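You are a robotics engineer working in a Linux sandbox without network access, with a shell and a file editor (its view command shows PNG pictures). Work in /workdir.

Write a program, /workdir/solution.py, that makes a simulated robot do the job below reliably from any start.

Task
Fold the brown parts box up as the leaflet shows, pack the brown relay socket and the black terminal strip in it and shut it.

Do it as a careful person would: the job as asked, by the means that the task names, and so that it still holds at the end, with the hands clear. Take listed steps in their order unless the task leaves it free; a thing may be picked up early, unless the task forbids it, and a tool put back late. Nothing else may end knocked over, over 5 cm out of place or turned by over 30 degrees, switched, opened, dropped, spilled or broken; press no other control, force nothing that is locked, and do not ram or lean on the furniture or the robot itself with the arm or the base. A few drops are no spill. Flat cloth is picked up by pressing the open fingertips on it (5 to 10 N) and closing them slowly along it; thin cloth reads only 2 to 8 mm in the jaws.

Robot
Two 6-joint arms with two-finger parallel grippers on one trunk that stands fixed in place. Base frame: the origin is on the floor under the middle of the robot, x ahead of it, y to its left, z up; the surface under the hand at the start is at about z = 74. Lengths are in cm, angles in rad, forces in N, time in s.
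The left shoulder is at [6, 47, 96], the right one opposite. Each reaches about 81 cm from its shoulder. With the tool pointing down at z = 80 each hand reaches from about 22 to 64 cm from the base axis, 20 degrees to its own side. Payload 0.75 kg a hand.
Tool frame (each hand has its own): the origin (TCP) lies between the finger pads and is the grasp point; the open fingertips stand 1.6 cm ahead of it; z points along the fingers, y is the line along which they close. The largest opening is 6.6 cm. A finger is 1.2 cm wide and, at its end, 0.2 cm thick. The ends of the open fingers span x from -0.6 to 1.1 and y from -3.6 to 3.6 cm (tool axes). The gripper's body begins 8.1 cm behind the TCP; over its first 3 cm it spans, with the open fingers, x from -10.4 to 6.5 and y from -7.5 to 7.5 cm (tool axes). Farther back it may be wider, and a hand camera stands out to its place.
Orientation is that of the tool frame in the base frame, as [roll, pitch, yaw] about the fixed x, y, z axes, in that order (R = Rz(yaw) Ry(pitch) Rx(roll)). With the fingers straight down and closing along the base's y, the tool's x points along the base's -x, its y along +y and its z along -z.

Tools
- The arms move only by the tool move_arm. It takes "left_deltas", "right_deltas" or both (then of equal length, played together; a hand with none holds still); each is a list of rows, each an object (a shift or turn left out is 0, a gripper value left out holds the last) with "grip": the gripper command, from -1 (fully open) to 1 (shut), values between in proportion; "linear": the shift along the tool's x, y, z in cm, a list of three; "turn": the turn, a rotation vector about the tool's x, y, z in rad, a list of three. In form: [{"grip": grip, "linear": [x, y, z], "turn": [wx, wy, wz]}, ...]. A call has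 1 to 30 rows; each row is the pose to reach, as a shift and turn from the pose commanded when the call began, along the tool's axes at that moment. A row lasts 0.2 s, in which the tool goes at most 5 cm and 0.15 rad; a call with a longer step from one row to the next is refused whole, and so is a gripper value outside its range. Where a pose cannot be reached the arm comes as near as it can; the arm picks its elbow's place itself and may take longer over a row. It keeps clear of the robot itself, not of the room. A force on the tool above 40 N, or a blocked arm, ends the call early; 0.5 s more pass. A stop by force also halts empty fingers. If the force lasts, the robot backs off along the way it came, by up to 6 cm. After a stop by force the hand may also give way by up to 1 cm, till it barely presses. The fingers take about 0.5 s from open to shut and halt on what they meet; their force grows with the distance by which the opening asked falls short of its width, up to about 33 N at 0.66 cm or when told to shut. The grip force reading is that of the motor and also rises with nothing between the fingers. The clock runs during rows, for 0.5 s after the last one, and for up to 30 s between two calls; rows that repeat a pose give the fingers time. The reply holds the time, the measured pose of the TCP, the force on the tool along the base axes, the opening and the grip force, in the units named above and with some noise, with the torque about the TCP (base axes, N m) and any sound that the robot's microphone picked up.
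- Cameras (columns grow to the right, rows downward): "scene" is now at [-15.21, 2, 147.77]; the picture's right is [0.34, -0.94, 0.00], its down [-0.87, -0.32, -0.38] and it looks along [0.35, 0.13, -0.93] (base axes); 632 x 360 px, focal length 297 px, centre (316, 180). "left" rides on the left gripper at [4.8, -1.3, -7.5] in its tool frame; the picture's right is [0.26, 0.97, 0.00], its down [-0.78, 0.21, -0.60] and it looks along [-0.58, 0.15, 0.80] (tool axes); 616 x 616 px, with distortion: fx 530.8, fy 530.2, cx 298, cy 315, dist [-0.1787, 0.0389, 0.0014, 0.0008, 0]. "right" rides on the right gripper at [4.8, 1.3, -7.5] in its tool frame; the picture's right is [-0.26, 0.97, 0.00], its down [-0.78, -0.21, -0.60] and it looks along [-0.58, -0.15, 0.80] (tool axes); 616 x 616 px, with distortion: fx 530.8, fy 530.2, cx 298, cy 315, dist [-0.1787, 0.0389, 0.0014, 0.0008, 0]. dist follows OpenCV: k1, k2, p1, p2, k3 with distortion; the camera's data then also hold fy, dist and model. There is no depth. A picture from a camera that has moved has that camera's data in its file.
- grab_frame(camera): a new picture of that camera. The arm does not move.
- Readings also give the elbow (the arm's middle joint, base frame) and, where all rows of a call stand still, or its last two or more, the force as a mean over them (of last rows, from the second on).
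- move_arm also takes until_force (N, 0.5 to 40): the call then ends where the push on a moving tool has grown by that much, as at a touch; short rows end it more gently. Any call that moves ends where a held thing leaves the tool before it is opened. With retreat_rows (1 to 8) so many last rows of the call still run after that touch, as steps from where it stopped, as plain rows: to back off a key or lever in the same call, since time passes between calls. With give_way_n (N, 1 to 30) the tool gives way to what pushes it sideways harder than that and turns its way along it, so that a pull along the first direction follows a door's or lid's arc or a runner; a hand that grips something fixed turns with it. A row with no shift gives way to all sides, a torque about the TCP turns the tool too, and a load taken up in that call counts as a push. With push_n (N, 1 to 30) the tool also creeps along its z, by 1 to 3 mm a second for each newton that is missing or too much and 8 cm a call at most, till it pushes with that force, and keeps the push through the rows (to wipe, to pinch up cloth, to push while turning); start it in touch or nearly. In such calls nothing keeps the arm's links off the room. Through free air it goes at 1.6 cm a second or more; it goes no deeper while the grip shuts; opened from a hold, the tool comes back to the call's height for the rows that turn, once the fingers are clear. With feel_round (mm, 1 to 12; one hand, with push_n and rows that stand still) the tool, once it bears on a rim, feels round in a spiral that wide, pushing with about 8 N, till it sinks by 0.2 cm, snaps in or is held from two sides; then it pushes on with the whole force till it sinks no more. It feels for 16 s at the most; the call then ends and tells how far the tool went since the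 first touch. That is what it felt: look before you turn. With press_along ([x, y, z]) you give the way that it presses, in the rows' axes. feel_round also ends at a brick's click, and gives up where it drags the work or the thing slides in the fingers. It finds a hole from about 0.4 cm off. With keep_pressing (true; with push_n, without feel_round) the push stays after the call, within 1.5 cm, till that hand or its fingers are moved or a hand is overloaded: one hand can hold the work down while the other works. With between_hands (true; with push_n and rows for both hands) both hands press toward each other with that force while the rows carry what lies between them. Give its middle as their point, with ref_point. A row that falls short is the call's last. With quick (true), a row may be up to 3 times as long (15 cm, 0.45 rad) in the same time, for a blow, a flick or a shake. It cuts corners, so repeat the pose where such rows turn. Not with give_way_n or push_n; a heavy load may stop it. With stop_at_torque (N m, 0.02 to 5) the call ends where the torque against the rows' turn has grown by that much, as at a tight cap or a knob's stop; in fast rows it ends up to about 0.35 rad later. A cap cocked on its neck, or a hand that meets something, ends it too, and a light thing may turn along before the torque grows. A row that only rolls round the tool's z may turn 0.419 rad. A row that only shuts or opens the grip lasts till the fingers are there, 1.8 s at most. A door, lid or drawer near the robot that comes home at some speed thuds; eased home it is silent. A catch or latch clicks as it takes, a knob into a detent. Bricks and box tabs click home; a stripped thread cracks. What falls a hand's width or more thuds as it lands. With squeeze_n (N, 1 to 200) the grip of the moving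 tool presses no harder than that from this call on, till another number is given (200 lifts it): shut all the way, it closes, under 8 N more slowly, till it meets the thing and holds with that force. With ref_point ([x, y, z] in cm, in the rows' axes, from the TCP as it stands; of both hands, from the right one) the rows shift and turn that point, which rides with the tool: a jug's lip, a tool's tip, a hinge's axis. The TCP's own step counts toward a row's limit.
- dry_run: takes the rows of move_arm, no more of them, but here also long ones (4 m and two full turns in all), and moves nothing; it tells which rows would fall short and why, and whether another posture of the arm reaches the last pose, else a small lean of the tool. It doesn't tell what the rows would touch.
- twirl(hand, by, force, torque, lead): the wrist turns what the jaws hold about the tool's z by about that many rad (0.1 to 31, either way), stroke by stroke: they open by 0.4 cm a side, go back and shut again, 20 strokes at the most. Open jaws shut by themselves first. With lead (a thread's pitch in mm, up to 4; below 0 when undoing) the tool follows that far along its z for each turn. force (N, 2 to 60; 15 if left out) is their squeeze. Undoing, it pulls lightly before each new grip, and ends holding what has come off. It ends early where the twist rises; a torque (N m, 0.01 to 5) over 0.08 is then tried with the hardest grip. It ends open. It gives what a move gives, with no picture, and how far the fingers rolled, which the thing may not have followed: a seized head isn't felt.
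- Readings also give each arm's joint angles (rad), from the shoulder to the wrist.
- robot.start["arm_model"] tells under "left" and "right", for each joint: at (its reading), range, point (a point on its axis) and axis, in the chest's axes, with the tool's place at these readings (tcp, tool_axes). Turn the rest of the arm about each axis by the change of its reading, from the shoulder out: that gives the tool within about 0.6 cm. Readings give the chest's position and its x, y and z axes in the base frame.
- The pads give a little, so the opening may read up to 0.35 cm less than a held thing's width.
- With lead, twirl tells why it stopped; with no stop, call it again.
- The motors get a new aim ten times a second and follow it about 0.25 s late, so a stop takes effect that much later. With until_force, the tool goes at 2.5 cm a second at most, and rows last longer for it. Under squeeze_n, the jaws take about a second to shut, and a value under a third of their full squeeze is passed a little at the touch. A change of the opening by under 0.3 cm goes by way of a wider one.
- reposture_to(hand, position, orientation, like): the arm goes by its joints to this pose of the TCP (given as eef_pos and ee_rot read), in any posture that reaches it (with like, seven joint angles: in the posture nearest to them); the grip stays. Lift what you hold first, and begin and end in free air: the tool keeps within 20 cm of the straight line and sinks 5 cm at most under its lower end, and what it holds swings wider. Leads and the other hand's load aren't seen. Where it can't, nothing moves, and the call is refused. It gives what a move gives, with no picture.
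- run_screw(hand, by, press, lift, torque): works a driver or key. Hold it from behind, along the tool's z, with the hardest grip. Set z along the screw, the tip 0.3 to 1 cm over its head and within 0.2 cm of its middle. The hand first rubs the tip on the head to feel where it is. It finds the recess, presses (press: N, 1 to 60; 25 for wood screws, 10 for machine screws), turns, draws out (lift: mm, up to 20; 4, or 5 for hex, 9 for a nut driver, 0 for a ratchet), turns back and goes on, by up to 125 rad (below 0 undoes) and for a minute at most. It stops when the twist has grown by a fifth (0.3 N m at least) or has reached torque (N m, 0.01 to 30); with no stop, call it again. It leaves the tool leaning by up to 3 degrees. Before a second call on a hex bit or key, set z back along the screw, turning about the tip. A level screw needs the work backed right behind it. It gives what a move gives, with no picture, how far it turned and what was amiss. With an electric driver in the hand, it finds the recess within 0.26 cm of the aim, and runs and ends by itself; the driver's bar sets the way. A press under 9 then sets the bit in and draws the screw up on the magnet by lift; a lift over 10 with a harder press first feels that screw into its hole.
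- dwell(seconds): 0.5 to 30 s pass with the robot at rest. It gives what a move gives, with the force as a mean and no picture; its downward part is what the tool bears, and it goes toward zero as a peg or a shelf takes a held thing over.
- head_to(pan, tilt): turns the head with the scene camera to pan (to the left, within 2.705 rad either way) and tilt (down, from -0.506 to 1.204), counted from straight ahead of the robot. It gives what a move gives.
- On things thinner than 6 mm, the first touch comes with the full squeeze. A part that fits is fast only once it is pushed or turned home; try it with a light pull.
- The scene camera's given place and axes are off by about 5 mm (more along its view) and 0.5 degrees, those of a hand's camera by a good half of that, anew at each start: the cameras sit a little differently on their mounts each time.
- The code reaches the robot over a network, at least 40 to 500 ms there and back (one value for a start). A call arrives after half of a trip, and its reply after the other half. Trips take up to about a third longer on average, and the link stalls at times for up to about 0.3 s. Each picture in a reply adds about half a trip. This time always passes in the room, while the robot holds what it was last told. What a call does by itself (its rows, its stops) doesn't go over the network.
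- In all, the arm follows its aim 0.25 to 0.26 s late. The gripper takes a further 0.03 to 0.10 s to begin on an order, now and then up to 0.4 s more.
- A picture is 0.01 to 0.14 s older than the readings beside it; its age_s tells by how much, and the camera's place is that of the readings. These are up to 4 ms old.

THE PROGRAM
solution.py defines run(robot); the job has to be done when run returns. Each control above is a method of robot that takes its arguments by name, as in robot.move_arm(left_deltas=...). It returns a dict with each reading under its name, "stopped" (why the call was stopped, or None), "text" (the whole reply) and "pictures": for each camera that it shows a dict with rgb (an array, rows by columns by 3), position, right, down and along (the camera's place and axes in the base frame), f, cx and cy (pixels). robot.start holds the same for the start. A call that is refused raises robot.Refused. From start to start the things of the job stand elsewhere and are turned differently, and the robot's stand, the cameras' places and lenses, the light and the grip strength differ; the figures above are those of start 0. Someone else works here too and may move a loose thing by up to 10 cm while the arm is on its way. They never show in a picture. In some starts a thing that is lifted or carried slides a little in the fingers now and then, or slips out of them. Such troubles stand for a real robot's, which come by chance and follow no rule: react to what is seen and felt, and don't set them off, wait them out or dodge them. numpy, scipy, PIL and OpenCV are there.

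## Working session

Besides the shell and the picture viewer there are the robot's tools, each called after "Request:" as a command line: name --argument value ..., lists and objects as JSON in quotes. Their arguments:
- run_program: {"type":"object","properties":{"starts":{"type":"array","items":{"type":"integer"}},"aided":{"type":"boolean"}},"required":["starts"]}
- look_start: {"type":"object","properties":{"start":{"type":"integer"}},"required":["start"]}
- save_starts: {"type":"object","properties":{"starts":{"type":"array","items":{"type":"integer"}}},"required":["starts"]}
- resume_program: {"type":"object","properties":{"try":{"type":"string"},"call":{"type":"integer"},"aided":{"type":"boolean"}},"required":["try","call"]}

Start 0 reads:
t: 0.0
left_eef_pos: [41.96, 41.63, 99.25]
left_ee_rot: [3.138, -0.021, 3.141]
left_wrist_force: [-0.6, 0.7, 0.1]
left_torque: [-0.04, -0.01, 0.02]
left_finger_gap: 6.63
left_finger_force: 0.0
left_joint angles: [0.148, 0.051, 0.0, 1.737, 0.0, 1.375, 0.147]
left_elbow: [13.18, 46.05, 125.92]
right_eef_pos: [28.74, -0.62, 104.75]
right_ee_rot: [-3.121, -0.012, -3.133]
right_wrist_force: [-0.1, -0.6, -0.4]
right_torque: [-0.02, 0.02, -0.02]
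right_finger_gap: 6.6
right_finger_force: 0.1
right_joint angles: [1.114, 0.682, 0.0, 0.576, 0.002, 1.906, 1.105]
right_elbow: [16.36, -25.73, 115.34]
chest position: [0.0, -0.02, 96.0]
chest axes: [[1.0, 0.0004, 0.0], [-0.0004, 1.0, 0.0], [0.0, 0.0, 1.0]]
head pan, tilt: [0.351, 1.185]
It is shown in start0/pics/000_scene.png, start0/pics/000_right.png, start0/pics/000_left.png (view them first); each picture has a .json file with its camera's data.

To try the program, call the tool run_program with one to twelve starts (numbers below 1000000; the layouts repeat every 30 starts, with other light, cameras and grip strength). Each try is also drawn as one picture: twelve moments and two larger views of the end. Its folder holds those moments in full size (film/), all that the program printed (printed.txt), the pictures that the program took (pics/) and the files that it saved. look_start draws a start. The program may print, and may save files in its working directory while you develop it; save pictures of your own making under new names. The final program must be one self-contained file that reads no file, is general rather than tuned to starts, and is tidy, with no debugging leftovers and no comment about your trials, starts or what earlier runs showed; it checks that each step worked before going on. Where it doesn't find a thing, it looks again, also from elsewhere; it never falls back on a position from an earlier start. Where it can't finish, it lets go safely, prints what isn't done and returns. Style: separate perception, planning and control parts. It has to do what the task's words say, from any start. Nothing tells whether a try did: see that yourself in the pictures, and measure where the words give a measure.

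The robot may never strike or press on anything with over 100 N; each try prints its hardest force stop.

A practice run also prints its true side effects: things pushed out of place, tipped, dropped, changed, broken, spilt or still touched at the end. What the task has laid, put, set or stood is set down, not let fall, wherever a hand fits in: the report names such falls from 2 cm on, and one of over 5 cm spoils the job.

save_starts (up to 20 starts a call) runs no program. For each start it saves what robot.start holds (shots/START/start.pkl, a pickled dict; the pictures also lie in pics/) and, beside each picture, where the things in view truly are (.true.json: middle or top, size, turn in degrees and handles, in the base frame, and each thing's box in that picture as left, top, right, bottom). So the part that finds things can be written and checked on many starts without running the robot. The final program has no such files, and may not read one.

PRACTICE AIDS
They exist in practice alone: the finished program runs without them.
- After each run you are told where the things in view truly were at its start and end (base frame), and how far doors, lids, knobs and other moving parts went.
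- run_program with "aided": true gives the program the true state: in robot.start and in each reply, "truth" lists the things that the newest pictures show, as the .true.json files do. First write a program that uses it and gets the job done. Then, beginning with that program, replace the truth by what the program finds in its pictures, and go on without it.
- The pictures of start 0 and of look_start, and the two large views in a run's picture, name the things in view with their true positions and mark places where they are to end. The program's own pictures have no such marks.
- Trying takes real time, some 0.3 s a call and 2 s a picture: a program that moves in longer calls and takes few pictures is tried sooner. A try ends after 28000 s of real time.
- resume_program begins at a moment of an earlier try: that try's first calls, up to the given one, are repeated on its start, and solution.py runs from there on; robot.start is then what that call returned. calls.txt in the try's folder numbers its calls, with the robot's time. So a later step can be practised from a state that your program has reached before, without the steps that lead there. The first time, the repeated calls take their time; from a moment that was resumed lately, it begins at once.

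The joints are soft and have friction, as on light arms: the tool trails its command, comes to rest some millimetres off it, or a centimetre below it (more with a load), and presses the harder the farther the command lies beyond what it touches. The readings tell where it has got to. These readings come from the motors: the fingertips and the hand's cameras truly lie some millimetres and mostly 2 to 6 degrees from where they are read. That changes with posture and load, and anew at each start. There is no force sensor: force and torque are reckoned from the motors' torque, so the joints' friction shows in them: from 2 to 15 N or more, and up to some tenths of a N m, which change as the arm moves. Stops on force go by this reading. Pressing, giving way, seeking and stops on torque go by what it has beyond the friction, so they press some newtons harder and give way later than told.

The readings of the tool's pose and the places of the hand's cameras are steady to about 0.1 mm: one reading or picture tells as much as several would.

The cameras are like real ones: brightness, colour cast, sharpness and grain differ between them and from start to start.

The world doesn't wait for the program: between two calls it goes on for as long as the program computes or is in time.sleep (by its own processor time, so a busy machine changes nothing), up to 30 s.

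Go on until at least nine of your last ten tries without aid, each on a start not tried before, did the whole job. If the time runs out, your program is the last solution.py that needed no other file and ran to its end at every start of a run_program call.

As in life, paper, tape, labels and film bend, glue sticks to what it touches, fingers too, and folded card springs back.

```bash
cd /workdir; ls -laR . | head -60; cat start0/pics/*.json
```

```text
.:
total 16
drwxr-xr-x  4 agent agent 4096 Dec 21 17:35 .
drwxr-xr-x 22 root  root  4096 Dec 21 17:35 ..
drwxr-xr-x  2 agent agent 4096 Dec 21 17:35 pics
drwxr-xr-x  3 agent agent 4096 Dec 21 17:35 start0

./pics:
total 8
drwxr-xr-x 2 agent agent 4096 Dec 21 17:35 .
drwxr-xr-x 4 agent agent 4096 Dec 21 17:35 ..

./start0:
total 12
drwxr-xr-x 3 agent agent 4096 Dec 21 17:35 .
drwxr-xr-x 4 agent agent 4096 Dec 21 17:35 ..
drwxr-xr-x 2 agent agent 4096 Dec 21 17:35 pics

./start0/pics:
total 1128
drwxr-xr-x 2 agent agent   4096 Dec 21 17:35 .
drwxr-xr-x 3 agent agent   4096 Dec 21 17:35 ..
-rw-r--r-- 1 agent agent    272 Jan  1  1970 000_left.json
-rw-r--r-- 1 agent agent 357675 Jan  1  1970 000_left.png
-rw-r--r-- 1 agent agent    274 Jan  1  1970 000_right.json
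-rw-r--r-- 1 agent agent 460488 Jan  1  1970 000_right.png
-rw-r--r-- 1 agent agent    194 Jan  1  1970 000_scene.json
-rw-r--r-- 1 agent agent 307736 Jan  1  1970 000_scene.png
{"position": [37.31, 40.28, 106.73], "right": [-0.2544, 0.967, 0.0089], "down": [0.7882, 0.202, 0.5814], "along": [0.5604, 0.1549, -0.8136], "f": 530.8, "cx": 298.0, "cy": 315.0, "fy": 530.2, "dist": [-0.1787, 0.0389, 0.0014, 0.0008, 0], "model": "radial", "age_s": 0.043}{"position": [24.08, 0.9, 112.21], "right": [0.2477, 0.9686, -0.0214], "down": [0.7844, -0.1875, 0.5912], "along": [0.5686, -0.1633, -0.8063], "f": 530.8, "cx": 298.0, "cy": 315.0, "fy": 530.2, "dist": [-0.1787, 0.0389, 0.0014, 0.0008, 0], "model": "radial", "age_s": 0.045}{"position": [-15.21, 2.0, 147.77], "right": [0.3432, -0.9392, 0.0], "down": [-0.8702, -0.318, -0.3762], "along": [0.3534, 0.1291, -0.9265], "f": 297.0, "cx": 316.0, "cy": 180.0, "age_s": 0.031}
```

View /workdir/start0/pics/000_scene.png

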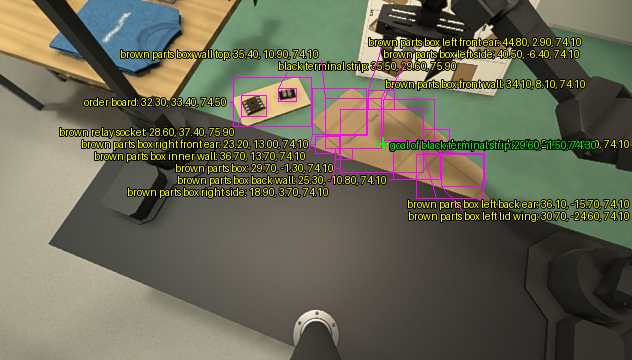

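View /workdir/start0/pics/000_right.png

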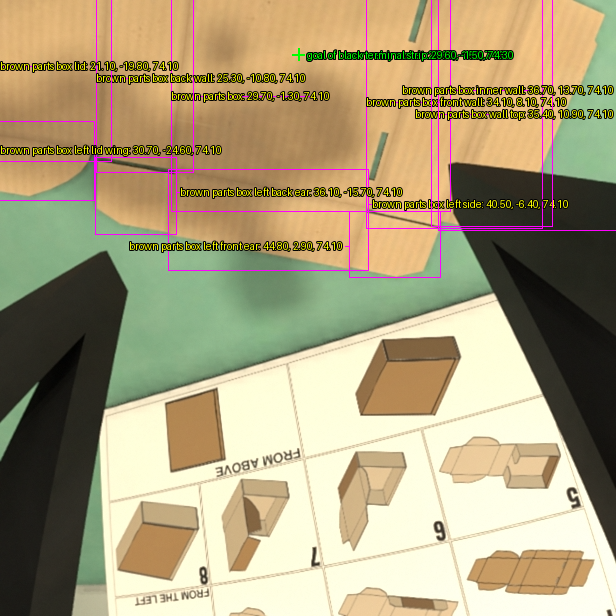

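View /workdir/start0/pics/000_left.png

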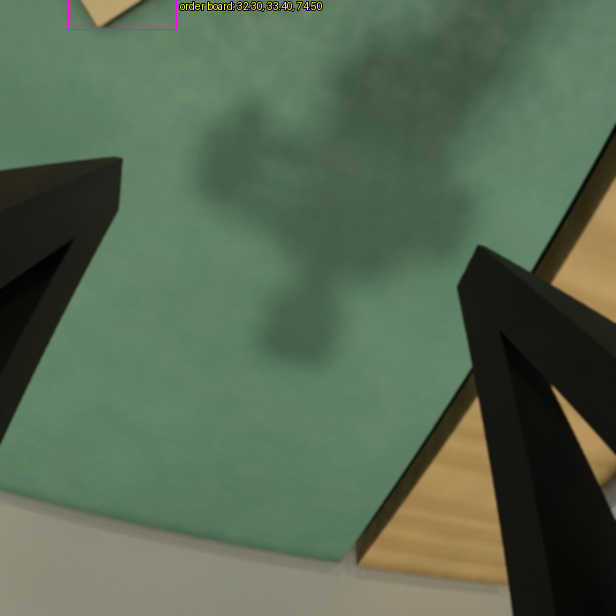

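Request:
save_starts --starts '[0,1,2,3,4,5,6,7,8,9]'

```text
shots/0: start.pkl, pics/000_scene.true.json, pics/000_right.true.json, pics/000_left.true.json
shots/1: start.pkl, pics/000_scene.true.json, pics/000_right.true.json, pics/000_left.true.json
shots/2: start.pkl, pics/000_scene.true.json, pics/000_right.true.json, pics/000_left.true.json
shots/3: start.pkl, pics/000_scene.true.json, pics/000_right.true.json, pics/000_left.true.json
shots/4: start.pkl, pics/000_scene.true.json, pics/000_right.true.json, pics/000_left.true.json
shots/5: start.pkl, pics/000_scene.true.json, pics/000_right.true.json, pics/000_left.true.json
shots/6: start.pkl, pics/000_scene.true.json, pics/000_right.true.json, pics/000_left.true.json
shots/7: start.pkl, pics/000_scene.true.json, pics/000_right.true.json, pics/000_left.true.json
shots/8: start.pkl, pics/000_scene.true.json, pics/000_right.true.json, pics/000_left.true.json
shots/9: start.pkl, pics/000_scene.true.json, pics/000_right.true.json, pics/000_left.true.json
```

```bash
cd /workdir; nproc; free -g; python3 -c "import cv2, scipy, numpy; print(cv2.__version__, scipy.__version__, numpy.__version__)"; python3 --version; pip list 2>/dev/null | head -50
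```

```text
2
               total        used        free      shared  buff/cache   available
Mem:               3           0           3           0           0           3
Swap:              0           0           0
4.12.0 1.16.1 2.3.5
Python 3.13.15
```

```bash
cd /workdir; ls shots/0 shots/0/pics; python3 - <<'E'
import json,pickle
for t in json.load(open('shots/0/pics/000_scene.true.json')) if isinstance(json.load(open('shots/0/pics/000_scene.true.json')),list) else [json.load(open('shots/0/pics/000_scene.true.json'))]:
    print(t)
s=pickle.load(open('shots/0/start.pkl','rb'))
for k,v in s.items():
    if k!='pictures': print(k, v)
print({k:list(v.keys()) for k,v in s['pictures'].items()})
E
```

```text
shots/0:
pics
start.pkl

shots/0/pics:
000_left.json
000_left.png
000_left.true.json
000_right.json
000_right.png
000_right.true.json
000_scene.json
000_scene.png
000_scene.true.json
{'time_s': 0.0, 'things': [{'name': 'brown parts box', 'centre': [29.7, -1.3, 74.1], 'size': [18.3, 15.3, 0.3], 'yaw': 155.0, 'tilt': 0, 'foot_top_z': [74.0, 74.3], 'box': [340, 109, 423, 172]}, {'name': 'brown relay socket', 'centre': [28.6, 37.4, 75.9], 'size': [4.7, 5.4, 1.8], 'yaw': 48.0, 'tilt': 0, 'foot_top_z': [75.0, 76.7], 'box': [241, 95, 266, 116]}, {'name': 'brown parts box inside', 'top': [29.6, -1.5, 74.3], 'size': [15.6, 11.6], 'yaw': 155.0}, {'name': 'black terminal strip', 'centre': [35.5, 29.6, 75.9], 'size': [5.0, 3.5, 1.8], 'yaw': 123.0, 'tilt': 0, 'foot_top_z': [75.0, 76.8], 'box': [278, 88, 296, 101]}, {'name': 'order board', 'centre': [32.3, 33.4, 74.5], 'size': [11.0, 21.0, 1.0], 'yaw': 43.0, 'tilt': 0, 'foot_top_z': [74.0, 75.0], 'box': [233, 77, 311, 126]}, {'name': 'brown parts box front wall', 'centre': [34.1, 8.1, 74.1], 'moves': 'turns', 'axis': [0.91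, -0.42, 0.0], 'pivot': [32.9, 5.6, 74.1], 'now': -0.0, 'shut_open': [90.0, 0.0], 'box': [325, 98, 381, 148]}, {'name': 'brown parts box back wall', 'centre': [25.3, -10.8, 74.1], 'moves': 'turns', 'axis': [-0.91, 0.42, 0.0], 'pivot': [26.4, -8.3, 74.1], 'now': -0.0, 'shut_open': [90.0, 0.0], 'box': [393, 141, 440, 179]}, {'name': 'brown parts box right side', 'centre': [18.9, 3.7, 74.1], 'moves': 'turns', 'axis': [0.42, 0.91, 0.0], 'pivot': [21.4, 2.5, 74.1], 'now': -0.0, 'shut_open': [90.0, 0.0], 'box': [335, 148, 352, 159]}, {'name': 'brown parts box left side', 'centre': [40.5, -6.4, 74.1], 'moves': 'turns', 'axis': [-0.42, -0.91, 0.0], 'pivot': [38.0, -5.2, 74.1], 'now': -0.0, 'shut_open': [90.0, 0.0], 'box': [383, 99, 434, 140]}, {'name': 'brown parts box wall top', 'centre': [35.4, 10.9, 74.1], 'moves': 'turns', 'axis': [0.91, -0.42, 0.0], 'pivot': [35.2, 10.6, 74.1], 'now': -0.0, 'shut_open': [90.0, 0.0], 'box': [325, 98, 367, 135]}, {'name': 'brown parts box right front ear', 'centre': [23.2, 13.0, 74.1], 'handles': [[24.5, 14.9, 74.1]], 'moves': 'turns', 'axis': [0.91, -0.42, 0.0], 'pivot': [21.9, 10.4, 74.1], 'now': -0.0, 'shut_open': [90.0, 0.0], 'box': [315, 136, 339, 153]}, {'name': 'brown parts box inner wall', 'centre': [36.7, 13.7, 74.1], 'handles': [[37.5, 15.4, 74.1]], 'moves': 'turns', 'axis': [0.91, -0.42, 0.0], 'pivot': [35.5, 11.2, 74.1], 'now': -0.0, 'shut_open': [90.0, 0.0], 'box': [312, 88, 366, 134]}, {'name': 'brown parts box left front ear', 'centre': [44.8, 2.9, 74.1], 'handles': [[44.8, 5.5, 74.1]], 'moves': 'turns', 'axis': [0.91, -0.42, 0.0], 'pivot': [43.6, 0.3, 74.1], 'now': -0.0, 'shut_open': [90.0, 0.0], 'box': [368, 90, 394, 109]}, {'name': 'brown parts box left back ear', 'centre': [36.1, -15.7, 74.1], 'handles': [[34.2, -17.2, 74.1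]], 'moves': 'turns', 'axis': [-0.91, 0.42, 0.0], 'pivot': [37.4, -13.0, 74.1], 'now': 0.0, 'shut_open': [90.0, 0.0], 'box': [423, 129, 449, 153]}, {'name': 'brown parts box lid', 'centre': [21.1, -19.8, 74.1], 'moves': 'turns', 'axis': [-0.91, 0.42, 0.0], 'pivot': [24.1, -13.3, 74.1], 'now': -0.0, 'shut_open': [90.0, 0.0], 'box': [416, 154, 483, 198]}, {'name': 'brown parts box left lid wing', 'centre': [30.7, -24.6, 74.1], 'handles': [[31.8, -26.6, 74.1]], 'moves': 'turns', 'axis': [-0.42, -0.91, 0.0], 'pivot': [29.0, -23.4, 74.1], 'now': 0.0, 'shut_open': [90.0, 0.0], 'box': [441, 153, 484, 186]}]}
stopped None
text t: 0.0
left_eef_pos: [41.96, 41.63, 99.25]
left_ee_rot: [3.138, -0.021, 3.141]
left_wrist_force: [-0.6, 0.7, 0.1]
left_torque: [-0.04, -0.01, 0.02]
left_finger_gap: 6.63
left_finger_force: 0.0
left_joint angles: [0.148, 0.051, 0.0, 1.737, 0.0, 1.375, 0.147]
left_elbow: [13.18, 46.05, 125.92]
right_eef_pos: [28.74, -0.62, 104.75]
right_ee_rot: [-3.121, -0.012, -3.133]
right_wrist_force: [-0.1, -0.6, -0.4]
right_torque: [-0.02, 0.02, -0.02]
right_finger_gap: 6.6
right_finger_force: 0.1
right_joint angles: [1.114, 0.682, 0.0, 0.576, 0.002, 1.906, 1.105]
right_elbow: [16.36, -25.73, 115.34]
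chest position: [0.0, -0.02, 96.0]
chest axes: [[1.0, 0.0004, 0.0], [-0.0004, 1.0, 0.0], [0.0, 0.0, 1.0]]
head pan, tilt: [0.351, 1.185]
t 0.0
left_eef_pos [41.96, 41.63, 99.25]
left_ee_rot [3.138, -0.021, 3.141]
left_wrist_force [-0.6, 0.7, 0.1]
left_torque [-0.04, -0.01, 0.02]
left_finger_gap 6.63
left_finger_force 0.0
left_joint angles [0.148, 0.051, 0.0, 1.737, 0.0, 1.375, 0.147]
left_elbow [13.18, 46.05, 125.92]
right_eef_pos [28.74, -0.62, 104.75]
right_ee_rot [-3.121, -0.012, -3.133]
right_wrist_force [-0.1, -0.6, -0.4]
right_torque [-0.02, 0.02, -0.02]
right_finger_gap 6.6
right_finger_force 0.1
right_joint angles [1.114, 0.682, 0.0, 0.576, 0.002, 1.906, 1.105]
right_elbow [16.36, -25.73, 115.34]
chest position [0.0, -0.02, 96.0]
chest axes [[1.0, 0.0004, 0.0], [-0.0004, 1.0, 0.0], [0.0, 0.0, 1.0]]
head pan, tilt [0.351, 1.185]
arm_model {'left': {'at': [0.14853, 0.05114, 0.0, 1.7359, 0.00035, 1.37567, 0.14643], 'range': [[-3.05433, 3.05433], [-1.81514, 1.22173], [0.0, 0.0], [0.03491, 3.10669], [-3.05433, 3.05433], [-1.8326, 2.19911], [-3.05433, 3.05433]], 'point': [[6.0, 47.0, -4.8], [6.0, 47.0, 0.0], [6.0, 47.0, 0.0], [13.4, 45.89, 29.66], [32.72, 43.0, 25.36], [42.38, 41.56, 23.22], [42.16, 41.59, 12.74]], 'axis': [[0.0, 0.0, -1.0], [0.1479, 0.989, 0.0], [0.0, 0.0, 0.0], [0.1479, 0.989, 0.0], [-0.9659, 0.1445, 0.2146], [0.1479, 0.989, -0.0003], [0.021, -0.0028, 0.9998]], 'slides': [False, False, False, False, False, False, False], 'tcp': [41.97, 41.61, 3.25], 'tool_axes': [[-0.9998, 0.0011, 0.0202], [0.0011, 1.0, 0.0028], [-0.0202, 0.0028, -0.9998]]}, 'right': {'at': [1.11404, 0.68312, 0.0, 0.57561, 0.00209, 1.9066, 1.10532], 'range': [[-3.05433, 3.05433], [-1.81514, 1.22173], [0.0, 0.0], [0.03491, 3.10669], [-3.05433, 3.05433], [-1.8326, 2.19911], [-3.05433,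 3.05433]], 'point': [[6.0, -47.0, -4.81], [6.0, -47.0, 0.0], [6.0, -47.0, 0.0], [16.39, -25.86, 19.51], [24.78, -8.77, 25.65], [28.98, -0.23, 28.72], [28.85, -0.45, 18.24]], 'axis': [[0.0, 0.0, 1.0], [-0.8975, 0.441, 0.0], [0.0, 0.0, 0.0], [-0.8975, 0.441, 0.0], [0.4198, 0.8542, 0.3069], [-0.8978, 0.4404, 0.002], [-0.0123, -0.0205, -0.9997]], 'slides': [False, False, False, False, False, False, False], 'tcp': [28.74, -0.64, 8.75], 'tool_axes': [[-0.9999, -0.0085, 0.0117], [-0.0088, 0.9998, -0.0203], [-0.0115, -0.0204, -0.9997]]}}
{'scene': ['position', 'right', 'down', 'along', 'f', 'cx', 'cy', 'age_s', 'rgb'], 'right': ['position', 'right', 'down', 'along', 'f', 'cx', 'cy', 'fy', 'dist', 'model', 'age_s', 'rgb'], 'left': ['position', 'right', 'down', 'along', 'f', 'cx', 'cy', 'fy', 'dist', 'model', 'age_s', 'rgb']}
```

Request:
save_starts --starts '[10,11,12,13,14,15,16,17,18,19,20,21,22,23,24,25,26,27,28,29]'

```text
shots/10: start.pkl, pics/000_scene.true.json, pics/000_right.true.json, pics/000_left.true.json
shots/11: start.pkl, pics/000_scene.true.json, pics/000_right.true.json, pics/000_left.true.json
shots/12: start.pkl, pics/000_scene.true.json, pics/000_right.true.json, pics/000_left.true.json
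shots/13: start.pkl, pics/000_scene.true.json, pics/000_right.true.json, pics/000_left.true.json
shots/14: start.pkl, pics/000_scene.true.json, pics/000_right.true.json, pics/000_left.true.json
shots/15: start.pkl, pics/000_scene.true.json, pics/000_right.true.json, pics/000_left.true.json
shots/16: start.pkl, pics/000_scene.true.json, pics/000_right.true.json, pics/000_left.true.json
shots/17: start.pkl, pics/000_scene.true.json, pics/000_right.true.json, pics/000_left.true.json
shots/18: start.pkl, pics/000_scene.true.json, pics/000_right.true.json, pics/000_left.true.json
shots/19: start.pkl, pics/000_scene.true.json, pics/000_right.true.json, pics/000_left.true.json
shots/20: start.pkl, pics/000_scene.true.json, pics/000_right.true.json, pics/000_left.true.json
shots/21: start.pkl, pics/000_scene.true.json, pics/000_right.true.json, pics/000_left.true.json
shots/22: start.pkl, pics/000_scene.true.json, pics/000_right.true.json, pics/000_left.true.json
shots/23: start.pkl, pics/000_scene.true.json, pics/000_right.true.json, pics/000_left.true.json
shots/24: start.pkl, pics/000_scene.true.json, pics/000_right.true.json, pics/000_left.true.json
shots/25: start.pkl, pics/000_scene.true.json, pics/000_right.true.json, pics/000_left.true.json
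shots/26: start.pkl, pics/000_scene.true.json, pics/000_right.true.json, pics/000_left.true.json
shots/27: start.pkl, pics/000_scene.true.json, pics/000_right.true.json, pics/000_left.true.json
shots/28: start.pkl, pics/000_scene.true.json, pics/000_right.true.json, pics/000_left.true.json
shots/29: start.pkl, pics/000_scene.true.json, pics/000_right.true.json, pics/000_left.true.json
```

```bash
cd /workdir; mkdir -p tmp; python3 - <<'E'
import json,pickle,numpy as np,cv2
ims=[]
for i in range(30):
    s=pickle.load(open(f'shots/{i}/start.pkl','rb'))
    T={}
    for c in ['scene','left','right']:
        for t in json.load(open(f'shots/{i}/pics/000_{c}.true.json'))['things']: T[t['name']]=t
    def f(n):
        t=T.get(n)
        return '-' if t is None else f"{t['centre']} {t['size']} {t['yaw']}"
    print(i,'BOX',f('brown parts box'),'|RS',f('brown relay socket'),'|TS',f('black terminal strip'),'|OB',f('order board'), [n for n in T if 'parts box' not in n and n not in('brown relay socket','black terminal strip','order board')])
    ims.append(s['pictures']['scene']['rgb'])
for k in range(3):
    a=ims[k*12:(k+1)*12]
    while len(a)<12: a.append(a[0]*0)
    m=np.vstack([np.hstack(a[r*3:r*3+3]) for r in range(4)])
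    cv2.imwrite(f'tmp/m{k}.png',m[...,::-1])
E
```

```text
0 BOX [29.7, -1.3, 74.1] [18.3, 15.3, 0.3] 155.0 |RS [28.6, 37.4, 75.9] [4.7, 5.4, 1.8] 48.0 |TS [35.5, 29.6, 75.9] [5.0, 3.5, 1.8] 123.0 |OB [32.3, 33.4, 74.5] [11.0, 21.0, 1.0] 43.0 []
1 BOX [38.9, -10.0, 74.1] [18.3, 15.3, 0.3] 167.0 |RS [40.9, 26.0, 75.9] [4.7, 5.4, 1.8] -75.0 |TS [30.5, 24.5, 75.9] [5.0, 3.5, 1.8] 0.0 |OB [35.5, 25.1, 74.5] [11.0, 21.0, 1.0] -80.0 []
2 BOX [34.6, -11.5, 74.1] [18.3, 15.3, 0.3] 168.0 |RS [36.7, 15.9, 75.9] [4.7, 5.4, 1.8] 139.0 |TS [44.5, 22.9, 75.9] [5.0, 3.5, 1.8] -146.0 |OB [40.7, 19.7, 74.5] [11.0, 21.0, 1.0] 134.0 ['box leaflet']
3 BOX [34.2, -14.2, 74.1] [18.3, 15.3, 0.3] -167.0 |RS [31.9, 18.8, 75.9] [4.7, 5.4, 1.8] 102.0 |TS [42.3, 19.8, 75.9] [5.0, 3.5, 1.8] 177.0 |OB [37.3, 19.5, 74.5] [11.0, 21.0, 1.0] 97.0 []
4 BOX [31.4, -14.9, 74.1] [18.3, 15.3, 0.3] 161.0 |RS [31.9, 19.6, 75.9] [4.7, 5.4, 1.8] 52.0 |TS [39.4, 12.2, 75.9] [5.0, 3.5, 1.8] 127.0 |OB [35.9, 15.8, 74.5] [11.0, 21.0, 1.0] 47.0 ['box leaflet']
5 BOX [40.6, -14.4, 74.1] [18.3, 15.3, 0.3] -149.0 |RS [42.6, 21.6, 75.9] [4.7, 5.4, 1.8] -143.0 |TS [37.3, 30.6, 75.9] [5.0, 3.5, 1.8] -68.0 |OB [39.6, 26.3, 74.5] [11.0, 21.0, 1.0] -148.0 []
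6 BOX [43.2, -24.5, 74.1] [18.3, 15.3, 0.3] -165.0 |RS [39.6, 6.3, 75.9] [4.7, 5.4, 1.8] 136.0 |TS [47.7, 12.9, 75.9] [5.0, 3.5, 1.8] -149.0 |OB [43.8, 9.9, 74.5] [11.0, 21.0, 1.0] 131.0 []
7 BOX [41.4, -9.9, 74.1] [18.3, 15.3, 0.3] 169.0 |RS [49.5, 32.6, 75.9] [4.7, 5.4, 1.8] -3.0 |TS [47.8, 22.3, 75.9] [5.0, 3.5, 1.8] 72.0 |OB [48.8, 27.2, 74.5] [11.0, 21.0, 1.0] -8.0 []
8 BOX [28.9, -5.2, 74.1] [18.3, 15.3, 0.3] 157.0 |RS [42.3, 22.4, 75.9] [4.7, 5.4, 1.8] -177.0 |TS [42.9, 32.8, 75.9] [5.0, 3.5, 1.8] -102.0 |OB [42.5, 27.9, 74.5] [11.0, 21.0, 1.0] 178.0 ['box leaflet']
9 BOX [39.1, -10.1, 74.1] [18.3, 15.3, 0.3] -178.0 |RS [35.8, 28.0, 75.9] [4.7, 5.4, 1.8] 42.0 |TS [41.9, 19.5, 75.9] [5.0, 3.5, 1.8] 117.0 |OB [39.2, 23.6, 74.5] [11.0, 21.0, 1.0] 37.0 []
10 BOX [34.9, 1.8, 74.1] [18.3, 15.3, 0.3] 165.0 |RS [41.7, 29.0, 75.9] [4.7, 5.4, 1.8] 106.0 |TS [52.0, 30.7, 75.9] [5.0, 3.5, 1.8] -179.0 |OB [47.1, 30.0, 74.5] [11.0, 21.0, 1.0] 101.0 []
11 BOX [36.5, -2.8, 74.1] [18.3, 15.3, 0.3] 162.0 |RS [51.0, 26.8, 75.9] [4.7, 5.4, 1.8] -92.0 |TS [40.6, 28.4, 75.9] [5.0, 3.5, 1.8] -17.0 |OB [45.5, 27.5, 74.5] [11.0, 21.0, 1.0] -97.0 []
12 BOX [29.9, 0.1, 74.1] [18.3, 15.3, 0.3] 147.0 |RS [40.0, 25.8, 75.9] [4.7, 5.4, 1.8] 126.0 |TS [49.1, 31.0, 75.9] [5.0, 3.5, 1.8] -159.0 |OB [44.7, 28.7, 74.5] [11.0, 21.0, 1.0] 121.0 []
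13 BOX [39.7, -21.1, 74.1] [18.3, 15.3, 0.3] 174.0 |RS [43.7, 13.7, 75.9] [4.7, 5.4, 1.8] -137.0 |TS [37.4, 22.1, 75.9] [5.0, 3.5, 1.8] -62.0 |OB [40.3, 18.0, 74.5] [11.0, 21.0, 1.0] -142.0 []
14 BOX [37.9, -11.1, 74.1] [18.3, 15.3, 0.3] -177.0 |RS [33.6, 21.2, 75.9] [4.7, 5.4, 1.8] 95.0 |TS [44.0, 21.0, 75.9] [5.0, 3.5, 1.8] 170.0 |OB [39.1, 21.3, 74.5] [11.0, 21.0, 1.0] 90.0 []
15 BOX [34.1, -15.2, 74.1] [18.3, 15.3, 0.3] 163.0 |RS [32.3, 22.8, 75.9] [4.7, 5.4, 1.8] -154.0 |TS [28.8, 32.7, 75.9] [5.0, 3.5, 1.8] -79.0 |OB [30.3, 28.0, 74.5] [11.0, 21.0, 1.0] -159.0 []
16 BOX [40.3, -22.3, 74.1] [18.3, 15.3, 0.3] 158.0 |RS [56.3, 16.4, 75.9] [4.7, 5.4, 1.8] -91.0 |TS [46.0, 17.9, 75.9] [5.0, 3.5, 1.8] -16.0 |OB - ['folded blue t-shirt']
17 BOX [35.2, -3.7, 74.1] [18.3, 15.3, 0.3] 157.0 |RS [42.6, 35.9, 75.9] [4.7, 5.4, 1.8] -13.0 |TS [39.2, 26.1, 75.9] [5.0, 3.5, 1.8] 62.0 |OB [41.0, 30.7, 74.5] [11.0, 21.0, 1.0] -18.0 []
18 BOX [29.1, -5.9, 74.1] [18.3, 15.3, 0.3] -147.0 |RS [35.1, 24.3, 75.9] [4.7, 5.4, 1.8] 98.0 |TS [45.5, 24.6, 75.9] [5.0, 3.5, 1.8] 173.0 |OB [40.5, 24.6, 74.5] [11.0, 21.0, 1.0] 93.0 []
19 BOX [34.8, -11.7, 74.1] [18.3, 15.3, 0.3] -160.0 |RS [49.2, 21.7, 75.9] [4.7, 5.4, 1.8] -56.0 |TS [39.9, 17.0, 75.9] [5.0, 3.5, 1.8] 19.0 |OB [44.4, 19.1, 74.5] [11.0, 21.0, 1.0] -61.0 []
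20 BOX [41.1, -6.0, 74.1] [18.3, 15.3, 0.3] 167.0 |RS [47.8, 29.6, 75.9] [4.7, 5.4, 1.8] 88.0 |TS [58.1, 28.1, 75.9] [5.0, 3.5, 1.8] 163.0 |OB - []
21 BOX [39.1, -23.4, 74.1] [18.3, 15.3, 0.3] -165.0 |RS [45.0, 10.8, 75.9] [4.7, 5.4, 1.8] 158.0 |TS [50.0, 20.0, 75.9] [5.0, 3.5, 1.8] -127.0 |OB [47.5, 15.7, 74.5] [11.0, 21.0, 1.0] 153.0 []
22 BOX [30.9, 0.2, 74.1] [18.3, 15.3, 0.3] -175.0 |RS [39.3, 27.1, 75.9] [4.7, 5.4, 1.8] 92.0 |TS [49.7, 26.3, 75.9] [5.0, 3.5, 1.8] 167.0 |OB [44.8, 26.8, 74.5] [11.0, 21.0, 1.0] 87.0 ['box leaflet']
23 BOX [44.6, -9.8, 74.1] [18.3, 15.3, 0.3] 147.0 |RS [36.9, 18.2, 75.9] [4.7, 5.4, 1.8] -174.0 |TS [37.0, 28.7, 75.9] [5.0, 3.5, 1.8] -99.0 |OB [36.8, 23.7, 74.5] [11.0, 21.0, 1.0] -179.0 []
24 BOX [39.2, -4.7, 74.1] [18.3, 15.3, 0.3] -178.0 |RS [46.5, 21.1, 75.9] [4.7, 5.4, 1.8] 173.0 |TS [49.0, 31.2, 75.9] [5.0, 3.5, 1.8] -112.0 |OB [47.7, 26.5, 74.5] [11.0, 21.0, 1.0] 168.0 []
25 BOX [40.4, -15.7, 74.1] [18.3, 15.3, 0.3] -154.0 |RS [41.4, 28.2, 75.9] [4.7, 5.4, 1.8] -75.0 |TS [31.1, 26.7, 75.9] [5.0, 3.5, 1.8] 0.0 |OB [36.0, 27.3, 74.5] [11.0, 21.0, 1.0] -80.0 []
26 BOX [44.0, -20.6, 74.1] [18.3, 15.3, 0.3] 170.0 |RS [57.8, 24.1, 75.9] [4.7, 5.4, 1.8] 55.0 |TS [65.7, 17.2, 75.9] [5.0, 3.5, 1.8] 130.0 |OB - ['folded blue t-shirt']
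27 BOX [38.6, -10.6, 74.1] [18.3, 15.3, 0.3] -180.0 |RS [45.4, 19.1, 75.9] [4.7, 5.4, 1.8] 100.0 |TS [55.9, 19.8, 75.9] [5.0, 3.5, 1.8] 175.0 |OB - []
28 BOX [34.8, -8.0, 74.1] [18.3, 15.3, 0.3] -175.0 |RS [46.1, 22.7, 75.9] [4.7, 5.4, 1.8] 80.0 |TS [56.0, 19.7, 75.9] [5.0, 3.5, 1.8] 155.0 |OB [51.4, 21.3, 74.5] [11.0, 21.0, 1.0] 75.0 []
29 BOX [34.0, -24.5, 74.1] [18.3, 15.3, 0.3] -172.0 |RS [32.4, 18.5, 75.9] [4.7, 5.4, 1.8] 37.0 |TS [37.7, 9.5, 75.9] [5.0, 3.5, 1.8] 112.0 |OB [35.3, 13.8, 74.5] [11.0, 21.0, 1.0] 32.0 []
```

View /workdir/tmp/m0.png

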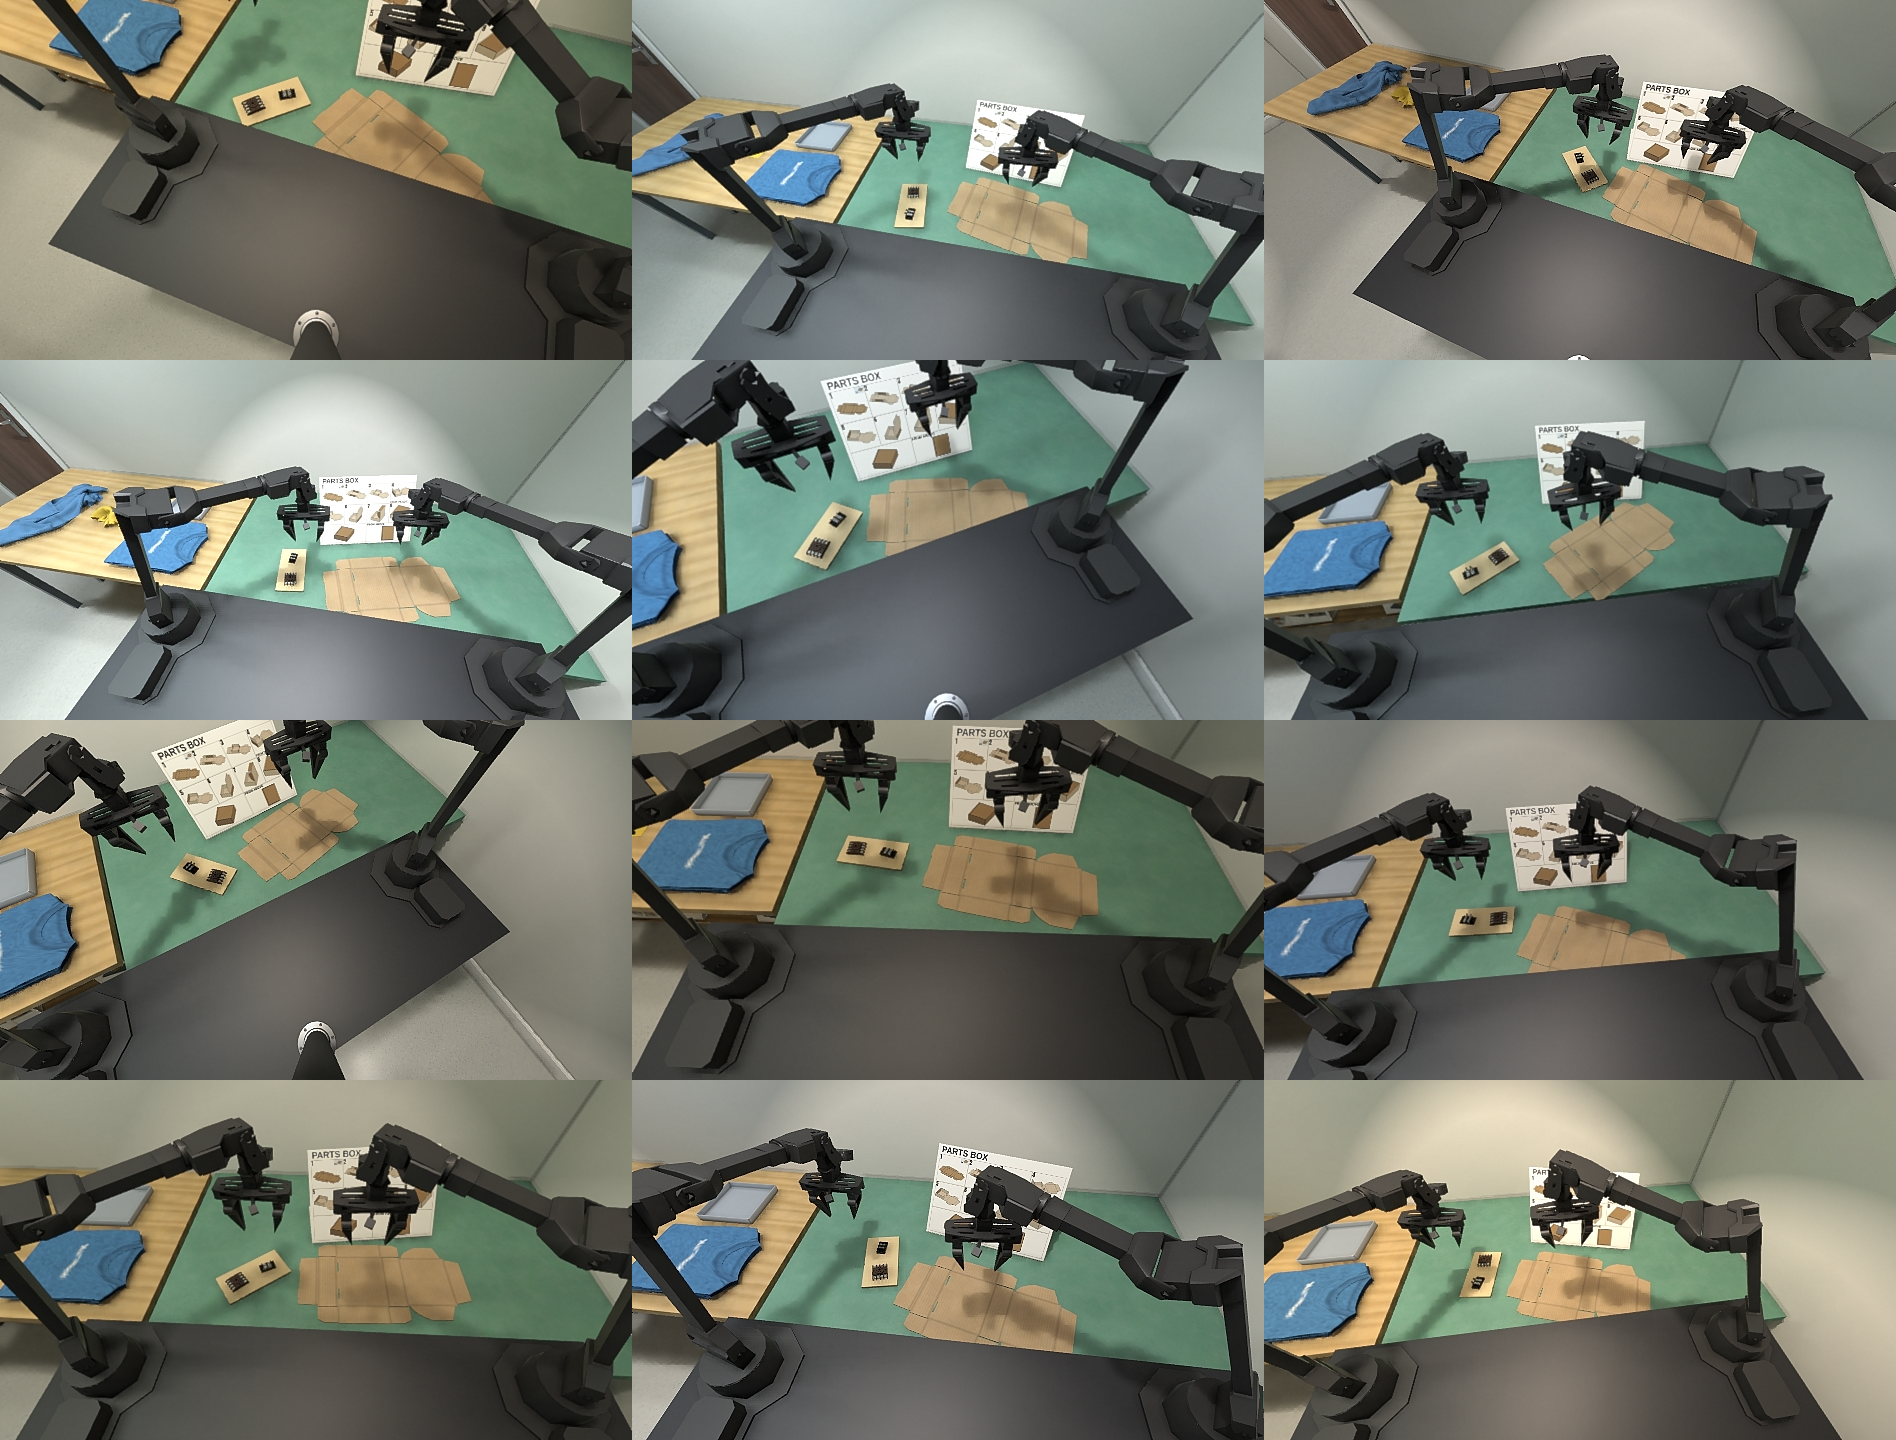

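```bash
cd /workdir; python3 - <<'E'
import json,pickle,numpy as np,cv2
ims=[]
for i in range(30):
    s=pickle.load(open(f'shots/{i}/start.pkl','rb'))
    im=cv2.resize(np.rot90(s['pictures']['right']['rgb'],2).copy(),(256,256),interpolation=cv2.INTER_AREA)
    cv2.putText(im,str(i),(5,20),0,0.7,(255,0,0),2)
    ims.append(im)
    for c in ['scene','left','right']:
        for t in json.load(open(f'shots/{i}/pics/000_{c}.true.json'))['things']:
            if 'leaflet' in t['name'] and i<9: print(i,t)
m=np.vstack([np.hstack(ims[r*6:r*6+6]) for r in range(5)])
cv2.imwrite(f'tmp/m0.png',m[...,::-1])
T={}
for i in [9,24,14,27]:
  T={}
  for c in ['scene','left','right']:
    for t in json.load(open(f'shots/{i}/pics/000_{c}.true.json'))['things']: T[t['name']]=t
  print(i,len(T))
  if i==27:
    for n,t in T.items(): print({k:v for k,v in t.items() if k not in('box','moves')})
E
```

```text
2 {'name': 'box leaflet', 'centre': [62.7, -15.3, 87.3], 'size': [42.0, 19.3, 26.5], 'yaw': -84.0, 'tilt': 0, 'foot_top_z': [74.0, 100.5], 'box': [363, 82, 490, 178]}
2 {'name': 'box leaflet', 'centre': [62.7, -15.3, 87.3], 'size': [42.0, 19.3, 26.5], 'yaw': -84.0, 'tilt': 0, 'foot_top_z': [74.0, 100.5], 'box': [-41, 249, 150, 651]}
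2 {'name': 'box leaflet', 'centre': [62.7, -15.3, 87.3], 'size': [42.0, 19.3, 26.5], 'yaw': -84.0, 'tilt': 0, 'foot_top_z': [74.0, 100.5], 'box': [103, 171, 635, 649]}
4 {'name': 'box leaflet', 'centre': [61.9, -18.3, 87.3], 'size': [42.0, 19.3, 26.5], 'yaw': -91.0, 'tilt': 0, 'foot_top_z': [74.0, 100.5], 'box': [189, 0, 340, 122]}
4 {'name': 'box leaflet', 'centre': [61.9, -18.3, 87.3], 'size': [42.0, 19.3, 26.5], 'yaw': -91.0, 'tilt': 0, 'foot_top_z': [74.0, 100.5], 'box': [-42, 281, 154, 652]}
4 {'name': 'box leaflet', 'centre': [61.9, -18.3, 87.3], 'size': [42.0, 19.3, 26.5], 'yaw': -91.0, 'tilt': 0, 'foot_top_z': [74.0, 100.5], 'box': [160, 218, 637, 652]}
8 {'name': 'box leaflet', 'centre': [65.1, -4.2, 87.3], 'size': [42.0, 19.3, 26.5], 'yaw': -89.0, 'tilt': 0, 'foot_top_z': [74.0, 100.5], 'box': [242, 84, 363, 172]}
8 {'name': 'box leaflet', 'centre': [65.1, -4.2, 87.3], 'size': [42.0, 19.3, 26.5], 'yaw': -89.0, 'tilt': 0, 'foot_top_z': [74.0, 100.5], 'box': [-40, 233, 145, 651]}
8 {'name': 'box leaflet', 'centre': [65.1, -4.2, 87.3], 'size': [42.0, 19.3, 26.5], 'yaw': -89.0, 'tilt': 0, 'foot_top_z': [74.0, 100.5], 'box': [113, 297, 639, 650]}
9 16
24 16
14 16
27 16
{'name': 'brown parts box', 'centre': [38.6, -10.6, 74.1], 'size': [18.3, 15.3, 0.3], 'yaw': -180.0, 'tilt': 0, 'foot_top_z': [74.0, 74.3]}
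{'name': 'brown relay socket', 'centre': [45.4, 19.1, 75.9], 'size': [4.7, 5.4, 1.8], 'yaw': 100.0, 'tilt': 0, 'foot_top_z': [75.0, 76.7]}
{'name': 'brown parts box inside', 'top': [38.6, -10.8, 74.3], 'size': [15.6, 11.6], 'yaw': -180.0}
{'name': 'black terminal strip', 'centre': [55.9, 19.8, 75.9], 'size': [5.0, 3.5, 1.8], 'yaw': 175.0, 'tilt': 0, 'foot_top_z': [75.0, 76.8]}
{'name': 'brown parts box right side', 'centre': [26.6, -10.7, 74.1], 'axis': [-0.01, 1.0, 0.0], 'pivot': [29.4, -10.7, 74.1], 'now': -0.0, 'shut_open': [90.0, 0.0]}
{'name': 'brown parts box front wall', 'centre': [38.5, -0.2, 74.1], 'axis': [1.0, 0.01, 0.0], 'pivot': [38.5, -3.0, 74.1], 'now': -0.0, 'shut_open': [90.0, 0.0]}
{'name': 'brown parts box back wall', 'centre': [38.6, -21.0, 74.1], 'axis': [-1.0, -0.01, 0.0], 'pivot': [38.6, -18.3, 74.1], 'now': -0.0, 'shut_open': [90.0, 0.0]}
{'name': 'brown parts box right front ear', 'centre': [26.6, -0.5, 74.1], 'handles': [[27.0, 1.8, 74.1]], 'axis': [1.0, 0.01, 0.0], 'pivot': [26.5, -3.4, 74.1], 'now': -0.0, 'shut_open': [90.0, 0.0]}
{'name': 'brown parts box right back ear', 'centre': [26.7, -21.0, 74.1], 'handles': [[27.2, -23.2, 74.1]], 'axis': [-1.0, -0.01, 0.0], 'pivot': [26.6, -18.0, 74.1], 'now': 0.0, 'shut_open': [90.0, 0.0]}
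{'name': 'brown parts box wall top', 'centre': [38.5, 2.9, 74.1], 'axis': [1.0, 0.01, 0.0], 'pivot': [38.5, 2.5, 74.1], 'now': -0.0, 'shut_open': [90.0, 0.0]}
{'name': 'brown parts box left side', 'centre': [50.5, -10.5, 74.1], 'axis': [0.01, -1.0, 0.0], 'pivot': [47.7, -10.5, 74.1], 'now': -0.0, 'shut_open': [90.0, 0.0]}
{'name': 'brown parts box inner wall', 'centre': [38.4, 5.9, 74.1], 'handles': [[38.4, 7.9, 74.1]], 'axis': [1.0, 0.01, 0.0], 'pivot': [38.5, 3.2, 74.1], 'now': -0.0, 'shut_open': [90.0, 0.0]}
{'name': 'brown parts box left front ear', 'centre': [50.4, -0.3, 74.1], 'handles': [[49.3, 2.0, 74.1]], 'axis': [1.0, 0.01, 0.0], 'pivot': [50.5, -3.2, 74.1], 'now': -0.0, 'shut_open': [90.0, 0.0]}
{'name': 'brown parts box left back ear', 'centre': [50.5, -20.8, 74.1], 'handles': [[49.5, -23.1, 74.1]], 'axis': [-1.0, -0.01, 0.0], 'pivot': [50.6, -17.8, 74.1], 'now': 0.0, 'shut_open': [90.0, 0.0]}
{'name': 'brown parts box lid', 'centre': [38.7, -30.9, 74.1], 'axis': [-1.0, -0.01, 0.0], 'pivot': [38.7, -23.8, 74.1], 'now': 0.0, 'shut_open': [90.0, 0.0]}
{'name': 'brown parts box right lid wing', 'centre': [27.9, -31.4, 74.1], 'handles': [[26.1, -32.7, 74.1]], 'axis': [-0.01, 1.0, 0.0], 'pivot': [30.0, -31.0, 74.1], 'now': 0.0, 'shut_open': [90.0, 0.0]}
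```

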